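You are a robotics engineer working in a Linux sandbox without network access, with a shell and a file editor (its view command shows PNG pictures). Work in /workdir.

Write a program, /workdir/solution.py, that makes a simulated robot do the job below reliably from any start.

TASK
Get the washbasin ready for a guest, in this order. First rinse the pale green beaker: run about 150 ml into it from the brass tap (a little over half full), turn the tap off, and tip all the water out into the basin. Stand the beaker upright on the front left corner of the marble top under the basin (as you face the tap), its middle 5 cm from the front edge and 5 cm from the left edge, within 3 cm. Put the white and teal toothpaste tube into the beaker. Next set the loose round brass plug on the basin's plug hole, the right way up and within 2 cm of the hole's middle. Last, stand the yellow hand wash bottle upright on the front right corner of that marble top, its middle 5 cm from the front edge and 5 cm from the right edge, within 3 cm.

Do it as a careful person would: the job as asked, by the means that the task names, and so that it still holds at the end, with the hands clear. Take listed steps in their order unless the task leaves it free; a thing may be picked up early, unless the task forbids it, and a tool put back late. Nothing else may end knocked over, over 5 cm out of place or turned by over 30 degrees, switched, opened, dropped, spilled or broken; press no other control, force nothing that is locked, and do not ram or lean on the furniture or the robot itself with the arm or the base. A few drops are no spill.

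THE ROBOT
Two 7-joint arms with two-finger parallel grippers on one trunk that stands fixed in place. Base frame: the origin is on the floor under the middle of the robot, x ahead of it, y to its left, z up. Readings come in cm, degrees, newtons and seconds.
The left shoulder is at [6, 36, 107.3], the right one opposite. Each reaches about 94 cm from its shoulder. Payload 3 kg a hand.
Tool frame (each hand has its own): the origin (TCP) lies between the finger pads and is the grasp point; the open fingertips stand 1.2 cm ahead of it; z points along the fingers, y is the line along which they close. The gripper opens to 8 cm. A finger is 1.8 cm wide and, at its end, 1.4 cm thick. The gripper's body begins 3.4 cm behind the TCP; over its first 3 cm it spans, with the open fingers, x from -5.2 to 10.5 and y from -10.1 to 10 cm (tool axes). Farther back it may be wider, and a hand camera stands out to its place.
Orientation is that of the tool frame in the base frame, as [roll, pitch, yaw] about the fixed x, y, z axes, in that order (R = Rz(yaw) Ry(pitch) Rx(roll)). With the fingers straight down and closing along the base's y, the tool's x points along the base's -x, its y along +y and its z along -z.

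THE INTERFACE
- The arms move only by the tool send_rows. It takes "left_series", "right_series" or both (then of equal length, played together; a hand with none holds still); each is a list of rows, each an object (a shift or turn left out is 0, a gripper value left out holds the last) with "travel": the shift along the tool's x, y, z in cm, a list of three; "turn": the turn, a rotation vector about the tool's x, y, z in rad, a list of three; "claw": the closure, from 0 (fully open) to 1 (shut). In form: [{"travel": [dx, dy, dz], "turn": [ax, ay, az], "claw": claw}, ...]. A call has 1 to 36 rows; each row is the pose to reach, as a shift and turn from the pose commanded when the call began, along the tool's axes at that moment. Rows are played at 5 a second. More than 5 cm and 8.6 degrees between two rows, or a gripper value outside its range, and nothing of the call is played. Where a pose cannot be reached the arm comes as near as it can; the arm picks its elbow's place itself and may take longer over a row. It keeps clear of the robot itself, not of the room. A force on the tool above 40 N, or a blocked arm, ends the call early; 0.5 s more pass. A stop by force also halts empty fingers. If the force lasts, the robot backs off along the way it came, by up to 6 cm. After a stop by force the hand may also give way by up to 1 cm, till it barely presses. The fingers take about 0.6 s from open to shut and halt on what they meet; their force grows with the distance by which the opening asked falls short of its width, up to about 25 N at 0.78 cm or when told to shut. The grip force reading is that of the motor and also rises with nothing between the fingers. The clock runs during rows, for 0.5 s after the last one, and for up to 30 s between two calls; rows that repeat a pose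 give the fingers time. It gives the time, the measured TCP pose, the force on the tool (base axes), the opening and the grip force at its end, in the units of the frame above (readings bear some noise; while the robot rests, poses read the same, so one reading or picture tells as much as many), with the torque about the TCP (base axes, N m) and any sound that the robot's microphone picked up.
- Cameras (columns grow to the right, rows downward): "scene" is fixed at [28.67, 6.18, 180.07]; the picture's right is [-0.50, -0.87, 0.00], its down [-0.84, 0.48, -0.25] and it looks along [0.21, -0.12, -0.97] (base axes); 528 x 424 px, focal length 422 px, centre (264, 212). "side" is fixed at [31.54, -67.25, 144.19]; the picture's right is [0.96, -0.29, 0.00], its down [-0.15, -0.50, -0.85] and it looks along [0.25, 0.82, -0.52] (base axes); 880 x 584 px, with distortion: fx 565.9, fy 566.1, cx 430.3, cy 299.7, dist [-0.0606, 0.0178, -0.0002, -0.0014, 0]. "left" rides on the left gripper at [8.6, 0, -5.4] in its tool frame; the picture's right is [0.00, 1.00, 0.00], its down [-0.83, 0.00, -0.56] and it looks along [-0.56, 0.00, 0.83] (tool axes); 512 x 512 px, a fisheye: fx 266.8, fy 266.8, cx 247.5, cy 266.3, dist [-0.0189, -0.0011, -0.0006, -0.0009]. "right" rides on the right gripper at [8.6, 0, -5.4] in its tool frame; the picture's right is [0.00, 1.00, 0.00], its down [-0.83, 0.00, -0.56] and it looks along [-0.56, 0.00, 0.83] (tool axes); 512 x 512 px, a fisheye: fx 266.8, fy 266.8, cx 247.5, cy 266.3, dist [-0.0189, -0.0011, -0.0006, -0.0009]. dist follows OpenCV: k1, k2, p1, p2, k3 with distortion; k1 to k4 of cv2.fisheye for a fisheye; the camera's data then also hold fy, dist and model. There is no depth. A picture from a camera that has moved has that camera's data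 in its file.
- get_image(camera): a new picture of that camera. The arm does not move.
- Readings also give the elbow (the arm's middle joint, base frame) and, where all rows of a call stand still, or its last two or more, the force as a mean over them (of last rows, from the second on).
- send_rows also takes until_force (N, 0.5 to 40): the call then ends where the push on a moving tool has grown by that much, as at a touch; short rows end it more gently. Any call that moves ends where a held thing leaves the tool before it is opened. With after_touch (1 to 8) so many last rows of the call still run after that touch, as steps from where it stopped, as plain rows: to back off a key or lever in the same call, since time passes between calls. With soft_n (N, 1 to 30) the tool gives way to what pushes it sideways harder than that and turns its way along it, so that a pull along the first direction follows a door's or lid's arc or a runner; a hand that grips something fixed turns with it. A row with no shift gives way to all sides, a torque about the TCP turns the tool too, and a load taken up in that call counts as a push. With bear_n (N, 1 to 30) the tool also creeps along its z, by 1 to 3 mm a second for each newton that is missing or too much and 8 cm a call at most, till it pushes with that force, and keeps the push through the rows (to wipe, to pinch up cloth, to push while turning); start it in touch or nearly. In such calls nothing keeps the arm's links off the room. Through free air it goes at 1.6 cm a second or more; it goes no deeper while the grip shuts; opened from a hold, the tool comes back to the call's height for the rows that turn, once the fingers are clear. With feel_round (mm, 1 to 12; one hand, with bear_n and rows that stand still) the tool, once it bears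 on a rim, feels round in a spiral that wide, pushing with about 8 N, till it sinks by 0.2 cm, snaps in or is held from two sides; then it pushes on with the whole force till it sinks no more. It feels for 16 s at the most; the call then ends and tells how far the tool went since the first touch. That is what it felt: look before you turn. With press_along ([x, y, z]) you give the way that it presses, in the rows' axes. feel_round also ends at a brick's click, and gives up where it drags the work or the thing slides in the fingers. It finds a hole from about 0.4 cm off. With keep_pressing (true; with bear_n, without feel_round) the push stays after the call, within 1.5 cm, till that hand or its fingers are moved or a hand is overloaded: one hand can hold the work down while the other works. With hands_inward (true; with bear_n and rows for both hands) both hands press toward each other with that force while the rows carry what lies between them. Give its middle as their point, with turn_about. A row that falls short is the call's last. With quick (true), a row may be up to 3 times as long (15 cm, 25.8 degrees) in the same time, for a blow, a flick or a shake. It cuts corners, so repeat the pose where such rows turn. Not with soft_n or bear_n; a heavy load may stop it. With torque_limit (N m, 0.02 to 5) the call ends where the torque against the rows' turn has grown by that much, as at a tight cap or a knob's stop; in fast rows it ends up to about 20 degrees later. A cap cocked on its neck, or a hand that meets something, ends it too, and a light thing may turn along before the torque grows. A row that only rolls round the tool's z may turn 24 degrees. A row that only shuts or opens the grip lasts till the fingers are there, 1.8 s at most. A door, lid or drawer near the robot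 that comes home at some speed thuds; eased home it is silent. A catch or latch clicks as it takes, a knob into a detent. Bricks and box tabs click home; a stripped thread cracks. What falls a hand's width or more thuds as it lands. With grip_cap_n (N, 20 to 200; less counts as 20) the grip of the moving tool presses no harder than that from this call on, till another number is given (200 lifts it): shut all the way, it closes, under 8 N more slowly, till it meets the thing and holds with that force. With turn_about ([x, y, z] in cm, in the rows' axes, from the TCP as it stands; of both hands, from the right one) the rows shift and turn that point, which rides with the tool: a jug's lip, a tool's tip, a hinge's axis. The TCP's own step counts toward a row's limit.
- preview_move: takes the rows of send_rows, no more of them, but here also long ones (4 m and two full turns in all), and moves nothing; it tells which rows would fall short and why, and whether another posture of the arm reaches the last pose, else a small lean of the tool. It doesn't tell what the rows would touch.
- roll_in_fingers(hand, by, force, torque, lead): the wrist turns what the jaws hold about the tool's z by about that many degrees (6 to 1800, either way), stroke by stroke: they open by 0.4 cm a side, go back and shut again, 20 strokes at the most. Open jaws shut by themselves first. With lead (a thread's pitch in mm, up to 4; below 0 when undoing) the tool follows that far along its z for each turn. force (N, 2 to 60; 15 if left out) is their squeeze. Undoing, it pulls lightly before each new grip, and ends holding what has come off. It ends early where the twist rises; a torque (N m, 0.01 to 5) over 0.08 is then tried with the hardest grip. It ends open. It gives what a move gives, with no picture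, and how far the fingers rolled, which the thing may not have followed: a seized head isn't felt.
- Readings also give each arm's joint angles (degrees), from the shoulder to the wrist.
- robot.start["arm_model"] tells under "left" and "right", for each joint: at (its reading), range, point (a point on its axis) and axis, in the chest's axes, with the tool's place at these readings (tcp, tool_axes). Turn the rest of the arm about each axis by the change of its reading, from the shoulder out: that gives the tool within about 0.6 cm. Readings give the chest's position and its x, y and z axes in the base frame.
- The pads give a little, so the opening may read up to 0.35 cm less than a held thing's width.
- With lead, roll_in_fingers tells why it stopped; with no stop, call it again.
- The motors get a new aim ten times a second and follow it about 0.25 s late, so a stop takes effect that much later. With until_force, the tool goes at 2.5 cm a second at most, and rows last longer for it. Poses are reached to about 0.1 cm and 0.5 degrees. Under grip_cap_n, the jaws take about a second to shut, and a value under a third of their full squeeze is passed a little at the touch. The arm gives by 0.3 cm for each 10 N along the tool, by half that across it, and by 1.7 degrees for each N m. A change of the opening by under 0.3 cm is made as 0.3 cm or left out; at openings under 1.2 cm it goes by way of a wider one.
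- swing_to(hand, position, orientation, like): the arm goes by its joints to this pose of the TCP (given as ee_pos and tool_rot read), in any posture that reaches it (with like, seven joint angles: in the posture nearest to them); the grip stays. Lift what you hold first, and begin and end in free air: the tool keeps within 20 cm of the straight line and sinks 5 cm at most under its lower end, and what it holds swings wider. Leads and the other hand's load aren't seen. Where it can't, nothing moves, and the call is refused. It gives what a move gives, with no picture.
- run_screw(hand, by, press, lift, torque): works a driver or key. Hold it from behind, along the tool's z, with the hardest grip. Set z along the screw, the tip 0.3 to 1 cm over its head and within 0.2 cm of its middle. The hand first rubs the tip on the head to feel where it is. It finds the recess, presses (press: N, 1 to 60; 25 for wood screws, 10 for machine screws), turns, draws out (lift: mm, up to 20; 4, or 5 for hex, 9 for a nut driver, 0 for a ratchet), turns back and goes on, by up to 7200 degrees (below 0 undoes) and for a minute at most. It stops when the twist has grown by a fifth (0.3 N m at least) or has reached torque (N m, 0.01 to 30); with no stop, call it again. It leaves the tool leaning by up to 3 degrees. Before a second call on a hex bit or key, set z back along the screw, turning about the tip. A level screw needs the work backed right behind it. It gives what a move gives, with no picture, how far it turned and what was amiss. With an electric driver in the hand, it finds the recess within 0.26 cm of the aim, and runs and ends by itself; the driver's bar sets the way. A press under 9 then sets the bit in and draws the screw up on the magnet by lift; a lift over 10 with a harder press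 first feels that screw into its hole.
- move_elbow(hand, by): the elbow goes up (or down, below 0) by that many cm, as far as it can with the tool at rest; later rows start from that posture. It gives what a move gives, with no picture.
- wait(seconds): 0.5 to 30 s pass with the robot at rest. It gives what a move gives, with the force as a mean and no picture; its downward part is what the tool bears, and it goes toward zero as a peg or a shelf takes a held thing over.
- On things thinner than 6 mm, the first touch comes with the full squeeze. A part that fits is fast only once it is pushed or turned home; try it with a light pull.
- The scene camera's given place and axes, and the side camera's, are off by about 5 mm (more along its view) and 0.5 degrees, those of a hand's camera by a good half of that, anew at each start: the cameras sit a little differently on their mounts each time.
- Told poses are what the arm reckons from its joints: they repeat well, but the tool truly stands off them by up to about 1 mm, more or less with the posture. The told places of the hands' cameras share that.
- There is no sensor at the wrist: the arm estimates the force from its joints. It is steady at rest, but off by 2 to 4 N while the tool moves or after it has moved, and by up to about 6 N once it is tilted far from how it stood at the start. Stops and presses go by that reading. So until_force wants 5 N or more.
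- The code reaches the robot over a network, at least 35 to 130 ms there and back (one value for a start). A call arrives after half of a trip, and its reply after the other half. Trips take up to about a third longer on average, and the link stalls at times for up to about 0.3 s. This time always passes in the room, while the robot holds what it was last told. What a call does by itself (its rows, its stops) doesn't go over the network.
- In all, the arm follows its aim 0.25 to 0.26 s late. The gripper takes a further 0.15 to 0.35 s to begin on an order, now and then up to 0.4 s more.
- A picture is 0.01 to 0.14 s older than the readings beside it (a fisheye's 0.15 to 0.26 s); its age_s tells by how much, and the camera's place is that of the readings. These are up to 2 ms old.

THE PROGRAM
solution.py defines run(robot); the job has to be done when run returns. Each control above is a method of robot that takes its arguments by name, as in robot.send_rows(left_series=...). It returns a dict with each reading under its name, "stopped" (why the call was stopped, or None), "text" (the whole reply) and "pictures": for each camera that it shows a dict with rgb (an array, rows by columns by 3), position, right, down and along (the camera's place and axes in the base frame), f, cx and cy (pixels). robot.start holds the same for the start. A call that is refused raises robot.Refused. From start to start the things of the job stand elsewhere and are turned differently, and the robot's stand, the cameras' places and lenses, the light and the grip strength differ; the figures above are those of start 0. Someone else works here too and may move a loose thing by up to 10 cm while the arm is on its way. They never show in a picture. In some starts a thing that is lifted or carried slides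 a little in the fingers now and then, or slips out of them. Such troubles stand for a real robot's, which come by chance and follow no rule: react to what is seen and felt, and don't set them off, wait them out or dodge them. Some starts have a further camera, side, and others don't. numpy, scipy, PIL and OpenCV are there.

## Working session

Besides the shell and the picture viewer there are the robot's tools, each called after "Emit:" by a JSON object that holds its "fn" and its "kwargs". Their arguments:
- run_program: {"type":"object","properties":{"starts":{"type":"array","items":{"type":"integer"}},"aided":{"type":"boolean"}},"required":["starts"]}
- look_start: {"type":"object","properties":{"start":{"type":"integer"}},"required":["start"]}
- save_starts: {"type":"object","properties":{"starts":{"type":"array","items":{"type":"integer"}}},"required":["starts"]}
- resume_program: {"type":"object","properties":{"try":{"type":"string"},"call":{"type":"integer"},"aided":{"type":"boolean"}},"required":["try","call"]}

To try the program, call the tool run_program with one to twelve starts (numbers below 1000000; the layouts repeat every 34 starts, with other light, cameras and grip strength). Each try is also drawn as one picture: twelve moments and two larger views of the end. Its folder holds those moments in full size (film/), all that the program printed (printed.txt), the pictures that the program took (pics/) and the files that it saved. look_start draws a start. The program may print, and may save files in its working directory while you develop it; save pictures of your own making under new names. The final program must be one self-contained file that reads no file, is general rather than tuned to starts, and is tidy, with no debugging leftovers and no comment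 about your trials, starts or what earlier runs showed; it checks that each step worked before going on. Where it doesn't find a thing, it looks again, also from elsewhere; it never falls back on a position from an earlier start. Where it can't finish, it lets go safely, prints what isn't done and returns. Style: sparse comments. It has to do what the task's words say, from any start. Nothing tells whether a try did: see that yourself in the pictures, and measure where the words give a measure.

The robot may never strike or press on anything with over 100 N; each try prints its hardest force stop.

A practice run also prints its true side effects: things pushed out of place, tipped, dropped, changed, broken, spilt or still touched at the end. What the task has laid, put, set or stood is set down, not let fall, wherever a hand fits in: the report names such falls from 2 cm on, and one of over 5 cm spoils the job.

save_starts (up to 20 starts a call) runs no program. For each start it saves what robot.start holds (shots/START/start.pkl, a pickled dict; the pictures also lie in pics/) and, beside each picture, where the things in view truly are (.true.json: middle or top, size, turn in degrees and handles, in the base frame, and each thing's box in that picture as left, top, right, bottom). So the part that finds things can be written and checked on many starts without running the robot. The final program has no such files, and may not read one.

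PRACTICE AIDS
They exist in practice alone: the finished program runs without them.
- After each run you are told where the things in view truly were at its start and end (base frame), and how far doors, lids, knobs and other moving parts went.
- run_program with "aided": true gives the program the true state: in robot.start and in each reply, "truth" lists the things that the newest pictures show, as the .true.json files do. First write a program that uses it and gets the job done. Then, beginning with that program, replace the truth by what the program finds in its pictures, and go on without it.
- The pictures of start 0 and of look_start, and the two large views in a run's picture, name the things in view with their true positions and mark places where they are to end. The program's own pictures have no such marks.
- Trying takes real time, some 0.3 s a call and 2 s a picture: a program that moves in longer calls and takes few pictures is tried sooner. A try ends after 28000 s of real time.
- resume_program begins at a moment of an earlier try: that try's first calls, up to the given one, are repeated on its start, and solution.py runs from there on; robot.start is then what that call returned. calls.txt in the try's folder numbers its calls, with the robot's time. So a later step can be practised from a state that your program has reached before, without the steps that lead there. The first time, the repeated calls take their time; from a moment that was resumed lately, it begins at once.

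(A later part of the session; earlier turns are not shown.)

```bash
cd /workdir && ls && cat build.sh && wc -l src/*.py && cat src/a_model.py src/b_arm.py
```

```text
__pycache__
bak
build.sh
data.py
dbg.py
ev.py
ev_lines.sh
fitik.py
geo.py
gfit.py
kin.py
mkx.py
mock.py
mont.py
pics
pv.py
runs
shots
solution.py
src
start0
surv.py
sw.py
t1.py
t10.py
t11.py
t12.py
t13.py
t14.py
t15.py
t16.py
t17.py
t18.py
t19.py
t2.py
t20.py
t21.py
t22.py
t23.py
t24.py
t25.py
t26.py
t27.py
t28.py
t29.py
t3.py
t30.py
t31.py
t4.py
t5.py
t6.py
t7.py
t8.py
t9.py
tab.py
v
xlib.py
#!/bin/bash
# build.sh aided|debug|final
cd /workdir/src
case $1 in
aided) cat a_model.py b_arm.py c_world.py x_aided.py d_task.py e_job.py x_debug.py;;
debug) cat a_model.py b_arm.py c_world.py c_eyes.py d_task.py e_job.py x_debug.py;;
final) cat a_model.py b_arm.py c_world.py c_eyes.py d_task.py e_job.py;;
esac > ${2:-/workdir/solution.py}
   289 src/a_model.py
   331 src/b_arm.py
   450 src/c_eyes.py
   206 src/c_eyes1.py
    37 src/c_world.py
   226 src/d_task.py
   391 src/e_job.py
    45 src/x_aided.py
    84 src/x_debug.py
  2059 total
import time
from dataclasses import dataclass, field

import cv2
import numpy as np
from scipy import ndimage
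from scipy.linalg import block_diag
from scipy.optimize import least_squares
from scipy.spatial.distance import cdist
from scipy.spatial.transform import Rotation
from scipy.stats import theilslopes

# Lengths are in cm. The work is planned in the vanity frame: origin on the floor under the
# plug hole, x toward the wall with the tap, y to the left as one faces the tap, z up.
TOP_Z = 76.6
FRONT_X, WALL_X = -21.2, 19.6
RIGHT_Y, LEFT_Y = -23.85, 22.85
RIM_R, RIM_Z = 17.8, 91.2
HOLE_Z = 78.7
OUTLET = np.array([2.9, -1.5, 105.3])
SPOUT = np.array([[19.6, -1.5, 112.2], [7.9, -1.5, 112.2], [5.4, -1.5, 111.5],
                  [3.6, -1.5, 109.7], [2.9, -1.5, 107.2], [2.9, -1.5, 106.2]])
LEVER_PIVOT = np.array([15.6, 7.9, 111.4])
BASIN_PROFILE = np.array([[0, 76.6], [12.5, 76.6], [15.5, 78.2], [16.9, 80.8], [17.35, 84], [17.8, 91.2],
                          [16.6, 91.2], [16.2, 85], [14.8, 82], [12, 80.2], [8, 79.3], [3.4, 78.7], [0, 78.7]])
CAMERA_MOUNT = np.array([8.6, 0, -5.4])
X, Y, Z = np.eye(3)


def unit(v):
    v = np.asarray(v, float)
    return v / (np.linalg.norm(v, axis=-1, keepdims=True) + 1e-12)


def rot(axis, angle):
    x, y, z = unit(axis)
    k = np.array([[0, -z, y], [z, 0, -x], [-y, x, 0]])
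    angle = np.asarray(angle, float)[..., None, None]
    return np.eye(3) + np.sin(angle) * k + (1 - np.cos(angle)) * (k @ k)


def rotd(axis, degrees):
    return rot(axis, np.radians(degrees))


def apply(R, v):
    return np.einsum('...ij,...j->...i', R, v)


def aligning(a, b, share=1.0):
    """The shortest turn from one direction to another, or a share of it."""
    return rot(np.cross(a, b), share * np.arccos(np.clip(a @ b, -1, 1)))


def rotvec(R):
    return Rotation.from_matrix(R).as_rotvec()


def flat(v):
    return v * [1, 1, 0]


def heading(degrees):
    return rotd(Z, degrees) @ X


def bearing(v):
    return np.degrees(np.arctan2(v[1], v[0]))


def wrap(degrees):
    return (degrees + 180) % 360 - 180


def tool_axes(head, tilt, roll=0):
    """Fingers tilted from straight down toward a heading; unrolled, the camera is underneath."""
    return rotd(Z, head) @ rotd(Y, 180 - tilt) @ rotd(Z, roll)


def segment_distance(P, a, b):
    a, b = np.asarray(a, float), np.asarray(b, float)
    t = np.clip((P - a) @ (b - a) / ((b - a) @ (b - a) + 1e-12), 0, 1)
    d = P - a - t[..., None] * (b - a)
    return np.sqrt(np.einsum('...i,...i', d, d))


def box_distance(P, lo, hi):
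    x, y, z = (np.maximum(lo[i] - P[..., i], P[..., i] - hi[i]) for i in range(3))
    outside = np.sqrt(np.maximum(x, 0) ** 2 + np.maximum(y, 0) ** 2 + np.maximum(z, 0) ** 2)
    return outside + np.minimum(np.maximum(np.maximum(x, y), z), 0)


def basin_field():
    outline = np.vstack([BASIN_PROFILE[:-1], BASIN_PROFILE[-2:0:-1] * [-1, 1]])
    solid = np.zeros((700, 800), np.uint8)
    cv2.fillPoly(solid, [np.round((outline - [0, 55]) * 10).astype(np.int32)], 1)
    return (ndimage.distance_transform_edt(1 - solid) - ndimage.distance_transform_edt(solid)) / 10


BASIN_FIELD = basin_field()


def basin_distance(P):
    at = [(P[..., 2] - 55) * 10, np.hypot(P[..., 0], P[..., 1]) * 10]
    return ndimage.map_coordinates(BASIN_FIELD, at, order=1, mode='nearest')


def top_distance(P):
    return box_distance(P, (FRONT_X, RIGHT_Y, 20), (WALL_X, LEFT_Y, TOP_Z))


def spout_distance(P):
    return np.min([segment_distance(P, a, b) for a, b in zip(SPOUT, SPOUT[1:])], axis=0) - 1.2


def lever_distance(P):
    return segment_distance(P, LEVER_PIVOT, LEVER_PIVOT - 7.5 * Z) - 0.6


def room_distance(P):
    """Distance from points to the fixed furniture, without the marble top and the tap's lever."""
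    d = [WALL_X - P[..., 0], 95 - P[..., 1], basin_distance(P), spout_distance(P),
         box_distance(P, (12.5, -25, 127), (30, 23, 220)),  # mirror
         box_distance(P, (18, -200, 122.5), (30, 200, 126.5)),  # ledge
         box_distance(P, (9, -80, 40), (30, -37, 83.5)),  # towel rail
         box_distance(P, (-42, -200, 0), (30, -78, 105)),  # next cabinet
         segment_distance(P, (1, 73.5, 0), (1, 73.5, 116)) - 15,  # vase with twigs
         segment_distance(P, (16, 7.9, 112.2), (22, 7.9, 112.2)) - 2.8]  # knob
    return np.min(d, axis=0)


def hand_spheres(side, gap):
    """Spheres (x, y, z, radius) that cover a gripper, in its tool frame."""
    s = [(0, f * (gap / 2 + y), z, r) for f in (-1, 1)
         for y, z, r in ((0.7, 0.45, 0.85), (0.8, -0.7, 0.95), (1.4, -1.9, 1.05), (1.6, -3, 1.05))]
    s += [(0, y, -5.3, 2.0) for y in np.linspace(-8.3, 8.3, 9)]
    s += [(0, y, -8.0, 2.9) for y in np.linspace(-7.3, 7.3, 7)]
    s += [(-3.7, 0, -7.2, 1.9), (-3.7, 0, -9.2, 1.9)]
    s += [(9.1, 0, -6.4, 2.0), (6.5, 0, -7.6, 1.2), (4.3, 0, -8.5, 1.2)]
    s += [(x, -side * y, -12.3, 2.2) for x in (-1.5, 1.5) for y in (4.5, 7.5)]
    s += [(0, 0, -13, 4.6)]
    return np.array(s, float)


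# Rings (height, half width, half thickness) that outline each loose thing.
SHAPES = {
    'beaker': [(0, 3.25, 3.25), (0.5, 3.5, 3.5), (8.8, 3.55, 3.55)],
    'tube': [(0, 1.65, 1.65), (2.5, 1.8, 1.8), (16.5, 2.8, 0.1)],
    'plug': [(0, 2.2, 2.2), (0.8, 2.7, 2.7), (1.2, 2.7, 2.7), (3.0, 0.9, 0.9)],
    'bottle': [(0, 2.3, 2.3), (0.4, 2.4, 2.4), (13, 2.4, 2.4), (17.1, 1.25, 1.25)],
}


@dataclass
class Thing:
    """A loose thing: the middle of its foot and its axes."""
    name: str
    p: np.ndarray
    R: np.ndarray = field(default_factory=lambda: np.eye(3))

    @property
    def height(self):
        return SHAPES[self.name][-1][0]

    @property
    def radius(self):
        return max(ring[1] for ring in SHAPES[self.name])

    @property
    def lean(self):
        return np.degrees(np.arccos(np.clip(self.R[2, 2], -1, 1)))

    def at(self, height):
        return self.p + height * self.R[:, 2]

    def skin(self, around=10, pitch=2.0):
        z, a, b = np.array(SHAPES[self.name]).T
        levels = np.union1d(z, np.arange(pitch, z[-1], pitch))[:, None]
        t = np.linspace(0, 2 * np.pi, around, endpoint=False)
        rings = np.stack([np.interp(levels, z, a) * np.cos(t), np.interp(levels, z, b) * np.sin(t), levels + 0 * t], -1)
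        return self.p + rings.reshape(-1, 3) @ self.R.T

    def distance(self, P):
        z, a, _ = np.array(SHAPES[self.name]).T
        local = (P - self.p) @ self.R
        beside = np.hypot(local[..., 0], local[..., 1]) - np.interp(local[..., 2], z, a)
        beyond = np.maximum(-local[..., 2], local[..., 2] - z[-1])
        return np.hypot(np.maximum(beside, 0), np.maximum(beyond, 0)) + np.minimum(np.maximum(beside, beyond), 0)

    def seen_from(self, p, R):
        return Thing(self.name, (self.p - p) @ R, R.T @ self.R)

    def pinched_by(self, p, R):
        """The thing in a tool's frame once the shutting pads have centred it and turned its flat side to them."""
        local = self.seen_from(p, R)
        axis = unit(local.R[:, 2] * [1, 0, 1])
        return Thing(self.name, local.p * [1, 0, 1], np.stack([np.cross(Y, axis), Y, axis], 1))

    def carried_to(self, p, R):
        return Thing(self.name, p + R @ self.p, R @ self.R)


def offset(a, b):
    return max(np.linalg.norm(a.at(h) - b.at(h)) for h in (0, a.height))


class Kinematics:
    """Forward and closed-form inverse kinematics of one arm, in the robot's base frame."""

    # link, x, y, z, radius: from the shoulder, with the right arm stretched upward
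    LINK_SPHERES = np.array([
        (1, 0, 0, 8, 8), (1, 0, 0, 16, 6.5), (2, 2, 0, 24, 7), (2, 8.25, -5, 31.6, 7), (3, 8.25, 5, 31.6, 7),
        (3, 2, 0, 39, 7), (4, 0, 0, 46, 6.2), (4, 0, 2, 53, 6.2), (4, 0, 7, 59, 4.6), (4, 0, 8.5, 64, 4.2),
        (4, 0, 7, 70, 6), (5, 0, 0, 70, 5.5), (5, -5, 0, 69, 5), (5, -8.8, 0, 66, 4.8), (5, -8.8, 0, 72, 5)])

    def __init__(self, model, chest):
        self.limits = np.radians(model['range'])
        self.axis, self.point = unit(model['axis']), np.array(model['point']) + chest
        R, t = self.frames(-np.radians(model['at']))
        self.axis, self.point = np.round(apply(R, self.axis)), apply(R, self.point) + t
        self.tcp = R[6] @ (np.array(model['tcp']) + chest) + t[6]
        self.side = self.axis[0, 2]
        self.shoulder = self.point[0]

    def frames(self, q):
        R, t, Rs, ts = np.eye(3), np.zeros(3), [], []
        for i in range(7):
            turn = rot(self.axis[i], q[..., i])
            t = t + apply(R, self.point[i] - turn @ self.point[i])
            R = R @ turn
            Rs.append(R)
            ts.append(t)
        return np.stack(Rs, -3), np.stack(ts, -2)

    def pose(self, q):
        R, t = self.frames(q)
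        return R[..., 6, :, :] @ self.tcp + t[..., 6, :], R[..., 6, :, :]

    def links(self, q):
        R, t = self.frames(q)
        s = self.LINK_SPHERES
        link = s[:, 0].astype(int)
        return apply(R[..., link, :, :], s[:, 1:4] * [1, self.side, 1] + self.shoulder) + t[..., link, :], s[:, 4]

    def slack(self, q):
        return np.minimum(q - self.limits[:, 0], self.limits[:, 1] - q).min(-1)

    def trace(self, q, P, R):
        """Joint angles with which the controller follows paths (path, step, ...) from postures q."""
        course, sound = [], np.ones(len(q), bool)
        for i in range(P.shape[1]):
            before = q
            for _ in range(2):
                F, t = self.frames(q)
                axis, p = apply(F, self.axis), F[:, 6] @ self.tcp + t[:, 6]
                J = np.concatenate([np.cross(axis, p[:, None] - apply(F, self.point) - t) / 100, axis], -1)
                miss = np.concatenate([(P[:, i] - p) / 100, np.cross(F[:, 6], R[:, i], axis=1).sum(2) / 2], -1)
                q = q + (J @ np.linalg.solve(J.transpose(0, 2, 1) @ J + 1e-5 * np.eye(6), miss[..., None]))[..., 0]
            sound &= (np.abs(miss).max(1) < 0.01) & (np.abs(q - before).max(1) < 0.3)
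            course.append(q)
        return np.stack(course, 1), sound

    def postures(self, p, R, step=3.0):
        """Joint angles that reach a pose, sampled over the last joint."""
        upper, fore = self.point[3] - self.shoulder, self.point[4] - self.point[3]
        q7 = np.arange(*self.limits[6], np.radians(step))
        R6 = R @ rot(self.axis[6], -q7)
        offset = self.tcp - self.point[4]
        wrist = p - R[:, 2] * offset[2] - R6[:, :, 0] * offset[0] - self.shoulder
        lu, lf = np.linalg.norm(upper), np.linalg.norm(fore)
        found = []
        with np.errstate(invalid='ignore'):
            q4 = (np.arctan2(upper[0], upper[2]) - np.arctan2(fore[0], fore[2])
                  + np.arccos(((wrist ** 2).sum(1) - lu ** 2 - lf ** 2) / (2 * lu * lf)))
            u = -apply(rot(Y, -q4), upper) - fore
            v = -apply(R6.transpose(0, 2, 1), wrist)
            for flip in (1, -1):
                q6 = flip * np.arccos(u[:, 2] / np.hypot(v[:, 0], v[:, 2])) - np.arctan2(v[:, 0], v[:, 2])
                m = apply(rot(Y, q6), v)
                q5 = np.arctan2(u[:, 1], u[:, 0]) - np.arctan2(m[:, 1], m[:, 0])
                R3 = R6 @ rot(Y, -q6) @ rot(Z, -q5) @ rot(Y, -q4)
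                for lean in (1, -1):
                    q1 = np.arctan2(lean * R3[:, 1, 2], lean * R3[:, 0, 2])
                    q3 = np.arctan2(lean * R3[:, 2, 1], -lean * R3[:, 2, 0])
                    q2 = lean * np.arccos(R3[:, 2, 2])
                    found.append(np.stack([self.side * q1, q2, self.side * q3, q4, self.side * q5, q6, q7], 1))
            q = np.concatenate(found)
            q = (q - self.limits[:, 0]) % (2 * np.pi) + self.limits[:, 0]
            return q[self.slack(q) > 0]


JOINT_WEIGHTS = np.array([1.5, 1.5, 1.2, 1.2, 0.7, 0.7, 0.5])
LEAST_LEAN = np.radians(-52)  # of the upper arm; farther back, swing_to may pick other postures


class Trouble(Exception):
    """A step went wrong and has to be looked at and tried again."""


class Halted(Trouble):
    """A motion ended before its goal."""


class Refusal(Halted):
    """The robot refused a call."""


@dataclass
class Path:
    """Tool poses joined by straight lines, with what the hand holds (in its frame) or goes to take."""
    poses: list
    gap: float = 8.0
    load: Thing = None
    target: str = None
    cost: float = 0.0
    hold: Thing = None
    beside: list = None  # plans of the other arm, one of which has to stay possible at the path's end

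    def samples(self, start):
        P, R = [start[0][None]], [start[1][None]]
        for (p0, R0), (p1, R1) in zip([start] + self.poses, self.poses):
            turn = rotvec(R0.T @ R1)
            n = int(max(np.linalg.norm(p1 - p0) / 1.5, np.degrees(np.linalg.norm(turn)) / 4)) + 1
            t = np.arange(1, n + 1)[:, None] / n
            P.append(p0 + t * (p1 - p0))
            R.append(R0 @ Rotation.from_rotvec(t * turn).as_matrix())
        return np.concatenate(P), np.concatenate(R)


@dataclass
class Plan:
    first: np.ndarray
    last: np.ndarray
    paths: list
    cost: float


def shortfall(value, least, ample):
    """Cost of a margin: none when it is ample, infinite below the least."""
    lack = np.maximum(ample - value, 0) / (ample - least)
    return np.where(lack > 1, np.inf, lack ** 2 + lack ** 8)


class Arm:
    """One arm: its readings, its collision-checked plans and its motions, in the vanity frame."""

    def __init__(self, name, world):
        self.name, self.world = name, world
        start = world.robot.start
        self.kin = Kinematics(start['arm_model'][name], np.array(start['chest position']))
        self.other = None
        self.hold = self.rest = None
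        self.shunned, self.trail = [], []

    def read(self, key):
        return self.world.readings[f'{self.name}_{key}']

    @property
    def q(self):
        return np.radians(self.read('joint angles'))

    @property
    def gap(self):
        return self.read('finger_gap')

    @property
    def base_pose(self):
        return np.array(self.read('ee_pos')), Rotation.from_euler('xyz', self.read('tool_rot'), degrees=True).as_matrix()

    @property
    def pose(self):
        p, R = self.base_pose
        return self.world.from_base(p), self.world.axes.T @ R

    @property
    def load(self):
        return self.hold.carried_to(*self.pose)

    def hand(self, p, R, gap):
        s = hand_spheres(self.kin.side, gap)
        return p[..., None, :] + apply(R[..., None, :, :], s[:, :3]), s[:, 3]

    def stump(self, q):
        """Spheres around the arm's foot and shoulder, in the base frame."""
        spots = np.array([[0, 0, -22], [0, 0, -11], [0, -6.5, -1], [0, 6.5, -1]])
        return self.kin.shoulder + apply(rot(self.kin.axis[0], q[..., :1]), spots), np.array([9, 9, 8.5, 8.5])

    def body(self, q):
        """A few spheres around the whole arm."""
        (links, radii), (stump, stump_radii), (p, R) = self.kin.links(q), self.stump(q), self.kin.pose(q)
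        spots = np.array([[0, 0, -3], [0, -7, -7], [0, 7, -7], [8, 0, -6], [0, 0, -13]])
        hand = p[..., None, :] + apply(R[..., None, :, :], spots)
        return np.concatenate([stump, links, hand], -2), np.r_[stump_radii, radii, 6, 5, 5, 3, 6]

    def limb(self, q):
        """Closer spheres around the arm from the elbow outward."""
        links, radii = self.kin.links(q)
        hand, hand_radii = self.hand(*self.kin.pose(q), 8)
        return np.concatenate([links[..., 2:, :], hand[..., 8::2, :]], -2), np.r_[radii[2:], hand_radii[8::2]]

    def crowding(self, q, plans):
        """What the cheapest of some plans of the other arm costs while this one stands in postures q."""
        (C, r), (D, s) = self.body(q), self.other.limb(np.array([(plan.first, plan.last) for plan in plans]))
        gaps = cdist(C.reshape(-1, 3), D.reshape(-1, 3)).reshape(len(q), len(r), len(plans), 2, len(s)) - s
        gaps = (gaps.min((3, 4)) - r[:, None]).min(1)
        return (3 * shortfall(gaps, 1.3, 8) + [plan.cost - plans[0].cost for plan in plans]).min(1)

    def robot_margin(self, q):
        """Clearance of the forearm and hand from the rest of the robot."""
        (C, r), (own, own_radii), (other, other_radii) = self.limb(q), self.body(q), self.other.body(self.other.q)
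        trunk = np.minimum(box_distance(C, (-22, -51, 0), (17.5, 51, 74)), segment_distance(C, (-16, 0, 74), (-16, 0, 160)) - 9)
        apart = (cdist(C.reshape(-1, 3), other) - other_radii).min(1).reshape(trunk.shape)
        folded = np.linalg.norm(C[..., 8:, None, :] - own[..., None, :6, :], axis=-1) - own_radii[:6] - r[8:, None]
        return np.minimum((np.minimum(trunk, apart) - r).min(-1), folded.min((-1, -2)))

    def link_margin(self, q):
        links, radii = self.kin.links(q)
        return (self.world.distance(self.world.from_base(links), self.hold and self.hold.name) - radii).min(-1)

    def margin(self, q):
        p, R = self.kin.pose(q)
        hand, radii = self.hand(p, R, self.gap)
        in_room = np.minimum((self.world.distance(self.world.from_base(hand)) - radii).min(-1), self.link_margin(q))
        return np.minimum(in_room, self.robot_margin(q))

    def path_cost(self, path, P, R):
        hand, radii = self.hand(P, R, path.gap)
        touched = path.target, path.load and path.load.name
        above = top_distance(hand) - radii
        around = self.world.distance(hand, *touched, top=False) - radii
        cost = path.cost + 3 * shortfall(around.min(), 0.2, 2.5) + 2 * shortfall(above.min(), 0.2, 1.5)
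        if path.load:
            skin = P[:, None] + apply(R[:, None], path.load.skin())
            free = self.world.distance(skin, *touched, top=False).min(1)
            cost += 2 * shortfall(free.min() - min(free[0], free[-1], 1.0), -0.35, 0)
        return float(cost)

    def course_cost(self, Q):
        Q = Q[:, ::-2]
        slack = np.degrees(self.kin.slack(Q)).min(1)
        elbow = self.kin.links(Q)[0][..., 3:5, 2].mean(-1).min(1) - self.kin.shoulder[2]
        return (4 * shortfall(slack, 1, 22) + 4 * shortfall(np.degrees(Q[..., 3]).min(1), 29, 55)
                + 3 * shortfall(-np.degrees(Q[..., 3]).max(1), -168, -158)
                + 4 * shortfall(self.link_margin(Q).min(1), 0.3, 6) + 4 * shortfall(self.robot_margin(Q).min(1), 1, 8)
                + shortfall(elbow, -10, 22) + 0.1 * np.abs(np.diff(Q, axis=1)).max(2, initial=0).sum(1))

    def plan(self, stages, anywhere=False):
        best = self.plans(stages, anywhere)[0]
        best.paths = best.paths[-len(stages):]
        return best

    def plans(self, stages, anywhere=False):
        """Beam search through stages, each of which offers paths that go on from the one before.

        With anywhere, the first path may begin in any posture that reaches its first pose.
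        """
        beam = [Plan(self.q, self.q, [Path([self.pose], hold=self.hold)], 0.0)]
        for stage in stages:
            offers = []
            for before in {id(plan.paths[-1]): plan.paths[-1] for plan in beam}.values():
                plans = [plan for plan in beam if plan.paths[-1] is before]
                for path in stage(before):
                    P, R = path.samples(path.poses[0] if anywhere else before.poses[-1])
                    cost = self.path_cost(path, P, R)
                    if np.isfinite(cost):
                        offers.append((plans[0].cost + cost, cost, path, P, R, plans))
            grown = []
            for _, cost, path, P, R, plans in sorted(offers, key=lambda offer: offer[0]):
                P, R = self.world.to_base(P), self.world.axes @ R
                if anywhere:
                    plans = [Plan(q, q, [], np.abs(q - self.q) @ JOINT_WEIGHTS / 6 + 6 * max(0, LEAST_LEAN - q[1]))
                             for q in self.good_postures(P[0], R[0])]
                if plans:
                    Q, sound = self.kin.trace(np.array([plan.last for plan in plans]), P[None], R[None])
                    costs = np.where(sound, cost + self.course_cost(Q), np.inf) + [plan.cost for plan in plans]
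                    if path.beside:
                        costs += self.crowding(Q[:, -1], path.beside)
                    grown += [Plan(plans[i].first, Q[i, -1], plans[i].paths + [path], costs[i])
                              for i in np.argsort(costs)[:6] if np.isfinite(costs[i])]
                if len({id(plan.paths[-1]) for plan in grown}) >= (40 if anywhere else 16):
                    break
            beam, anywhere = sorted(grown, key=lambda plan: plan.cost)[:40], False
            if not beam:
                raise Trouble(f'the {self.name} arm finds no free way')
        return beam

    def good_postures(self, p, R):
        Q = self.kin.postures(p, R)
        if not len(Q):
            return []
        costs = self.course_cost(Q[:, None])
        kept = []
        for i in np.argsort(costs)[:np.isfinite(costs).sum()]:
            if len(kept) < 14 and all(np.abs(Q[i] - q).max() > 0.2 for q in kept + self.shunned):
                kept.append(Q[i])
        return kept

    def route(self, goal):
        """Postures from here to a goal with free straight joint lines between them (two random trees)."""
        ends, rng = np.array([self.q, goal]), np.random.default_rng(0)
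        end_margins = self.margin(ends)
        low, high = self.kin.limits[:, 0] + 0.15, self.kin.limits[:, 1] - 0.15
        low[1], high[3] = LEAST_LEAN, np.radians(165)

        def span(a, b):
            return np.linalg.norm((a - b) * JOINT_WEIGHTS, axis=-1)

        def advance(a, b):
            line = np.linspace(a, b, int(span(a, b) / 0.04) + 2)
            away = np.abs(line[:, None] - ends).max(-1)
            blocked = self.margin(line) < np.minimum((end_margins - 0.4 + 3 * away).min(1), ample)
            return line[max(0, np.argmax(blocked) - 3)] if blocked.any() else b

        def grow(tree, aim):
            chain = tree[np.argmin(span(np.array([chain[-1] for chain in tree]), aim))]
            tree.append(chain + [advance(chain[-1], aim)])
            return tree[-1]

        def shortened_backward(chain):
            nodes = [a + t * (b - a) for a, b in zip(chain, chain[1:]) for t in (0, 0.3, 0.6)]
            chain = chain[-1:]
            while nodes:
                k = next((k for k, q in enumerate(nodes[:-1]) if advance(q, chain[-1]) is chain[-1]), len(nodes) - 1)
                chain, nodes = chain + [nodes[k]], nodes[:k]
            return chain

        known = [goal] + self.trail[::-1]
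        for ample, tries in ((4.0, 200), (2.5, 1500)):
            trees = [[ends[0]]], [[ends[1]]]
            for i in range(tries):
                aim = np.clip(ends[0] + rng.uniform() * (goal - ends[0]) + rng.normal(size=7) * rng.uniform(0.1, 1), low, high)
                one = grow(trees[i % 2], known[i // 2] if i < 2 * len(known) else aim)
                two = grow(trees[1 - i % 2], one[-1])
                if two[-1] is one[-1]:
                    chain = two + one[-2::-1] if i % 2 else one + two[-2::-1]
                    for _ in range(4 if i else 2):
                        chain = shortened_backward(chain)
                    return chain
        self.shunned.append(goal)
        raise Trouble(f'the {self.name} arm finds no free route')

    def travel(self, goal):
        """Go to a posture through free air, routing anew wherever the robot picks another posture on the way."""
        for _ in range(4):
            nodes = self.trail = self.route(goal)
            if all(self.swing(a, b) for a, b in zip(nodes, nodes[1:])):
                return
            if np.abs(self.kin.pose(goal)[0] - self.kin.pose(self.q)[0]).max() < 0.5:
                return
        self.shunned.append(goal)
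        raise Halted(f'the {self.name} arm does not reach its posture')

    def swing(self, a, b):
        """Follow a straight joint line in hops so short that the robot adds no detour of its own."""
        P = self.kin.pose(np.linspace(a, b, 20))[0]
        hops = int(max(np.abs(b - a).max() / 0.6, np.linalg.norm(np.diff(P, axis=0), axis=1).sum() / 20)) + 1
        return all(self.hop(q) for q in np.linspace(a, b, hops + 1)[1:])

    def hop(self, q, splits=2):
        if np.abs(q - self.q).max() < 0.01:
            return True
        p, R = self.kin.pose(q)
        try:
            stopped = self.world.call('swing_to', hand=self.name, position=p.tolist(), like=np.degrees(q).tolist(),
                                      orientation=Rotation.from_matrix(R).as_euler('xyz', degrees=True).tolist())['stopped']
        except Refusal:
            if splits:
                return self.hop((q + self.q) / 2, splits - 1) and self.hop(q, splits - 1)
            stopped = self.move(self.world.from_base(p), self.world.axes.T @ R)
        if stopped:
            raise Halted(f'the {self.name} arm stopped: {stopped}')
        astray = self.q - q
        astray[[0, 2]] = astray[0] + astray[2] * np.cos(q[1]), astray[2] * np.sin(q[1])
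        return np.abs(astray).max() < 0.2

    def withdraw(self):
        """Draw the hand out of a tight place along the straight line that stays clearest."""
        p, R = self.pose
        outward = unit(p * [1, 1, 0])
        ways = unit([up * Z - back * R[:, 2] + out * outward
                     for up in (0, 1) for back in (0, 1) for out in (-0.5, 0, 0.5) if up or back])
        P = self.world.to_base(p + np.arange(1, 11)[:, None] * ways[:, None])
        Q, sound = self.kin.trace(np.tile(self.q, (len(ways), 1)), P, np.tile(self.world.axes @ R, (1, 10, 1, 1)))
        clear = np.minimum(self.margin(Q), 5).sum(1) - 100 * (~sound | (self.kin.slack(Q).min(1) < 0))
        self.move(p + 10 * ways[np.argmax(clear)], R, speed=2.5, until_force=12)

    def rows(self, rows, **options):
        return self.world.call('send_rows', **{f'{self.name}_series': rows}, **options)

    def move(self, p, R, speed=12.0, spin=25.0, start=None, **options):
        """Move the tool straight to a pose, easing in and out; returns why it stopped early, if it did."""
        p0, R0 = start or self.pose
        shift, turn = R0.T @ (p - p0), rotvec(R0.T @ R)
        count = int(5 * max(np.linalg.norm(shift) / speed, np.degrees(np.linalg.norm(turn)) / spin)) + 1
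        if count > 33:
            halfway = p0 + R0 @ shift / 2, R0 @ Rotation.from_rotvec(turn / 2).as_matrix()
            return self.move(*halfway, speed, spin, start, **options) or self.move(p, R, speed, spin, **options)
        pace = np.convolve(np.ones(count), np.ones(1 if 'until_force' in options else 3))
        steps = np.cumsum(pace) / pace.sum()
        stopped = self.rows([{'travel': (t * shift).tolist(), 'turn': (t * turn).tolist()} for t in steps], **options)['stopped']
        if not stopped and np.linalg.norm(self.pose[0] - p) > 1.2:
            return 'fell short'
        return stopped

    def follow(self, poses, **options):
        for p, R in poses:
            if np.linalg.norm(p - self.pose[0]) < 0.15 and np.abs(R - self.pose[1]).max() < 0.01:
                continue
            stopped = self.move(p, R, **options)
            if stopped:
                raise Halted(f'the {self.name} arm stopped: {stopped}')

    def open(self, gap):
        if abs(self.gap - gap) > 0.3:
            self.rows([{'claw': 1 - gap / 8}] * 2)

    def shut(self, width, force=200):
        """Close the fingers on a thing of a known width, meeting it slowly."""
        gaps = np.arange(self.gap - 0.45, width - 0.4, -0.45)
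        self.rows([{'claw': 1 - gap / 8} for gap in gaps] + [{'claw': 1}] * 3, grip_cap_n=force)
```

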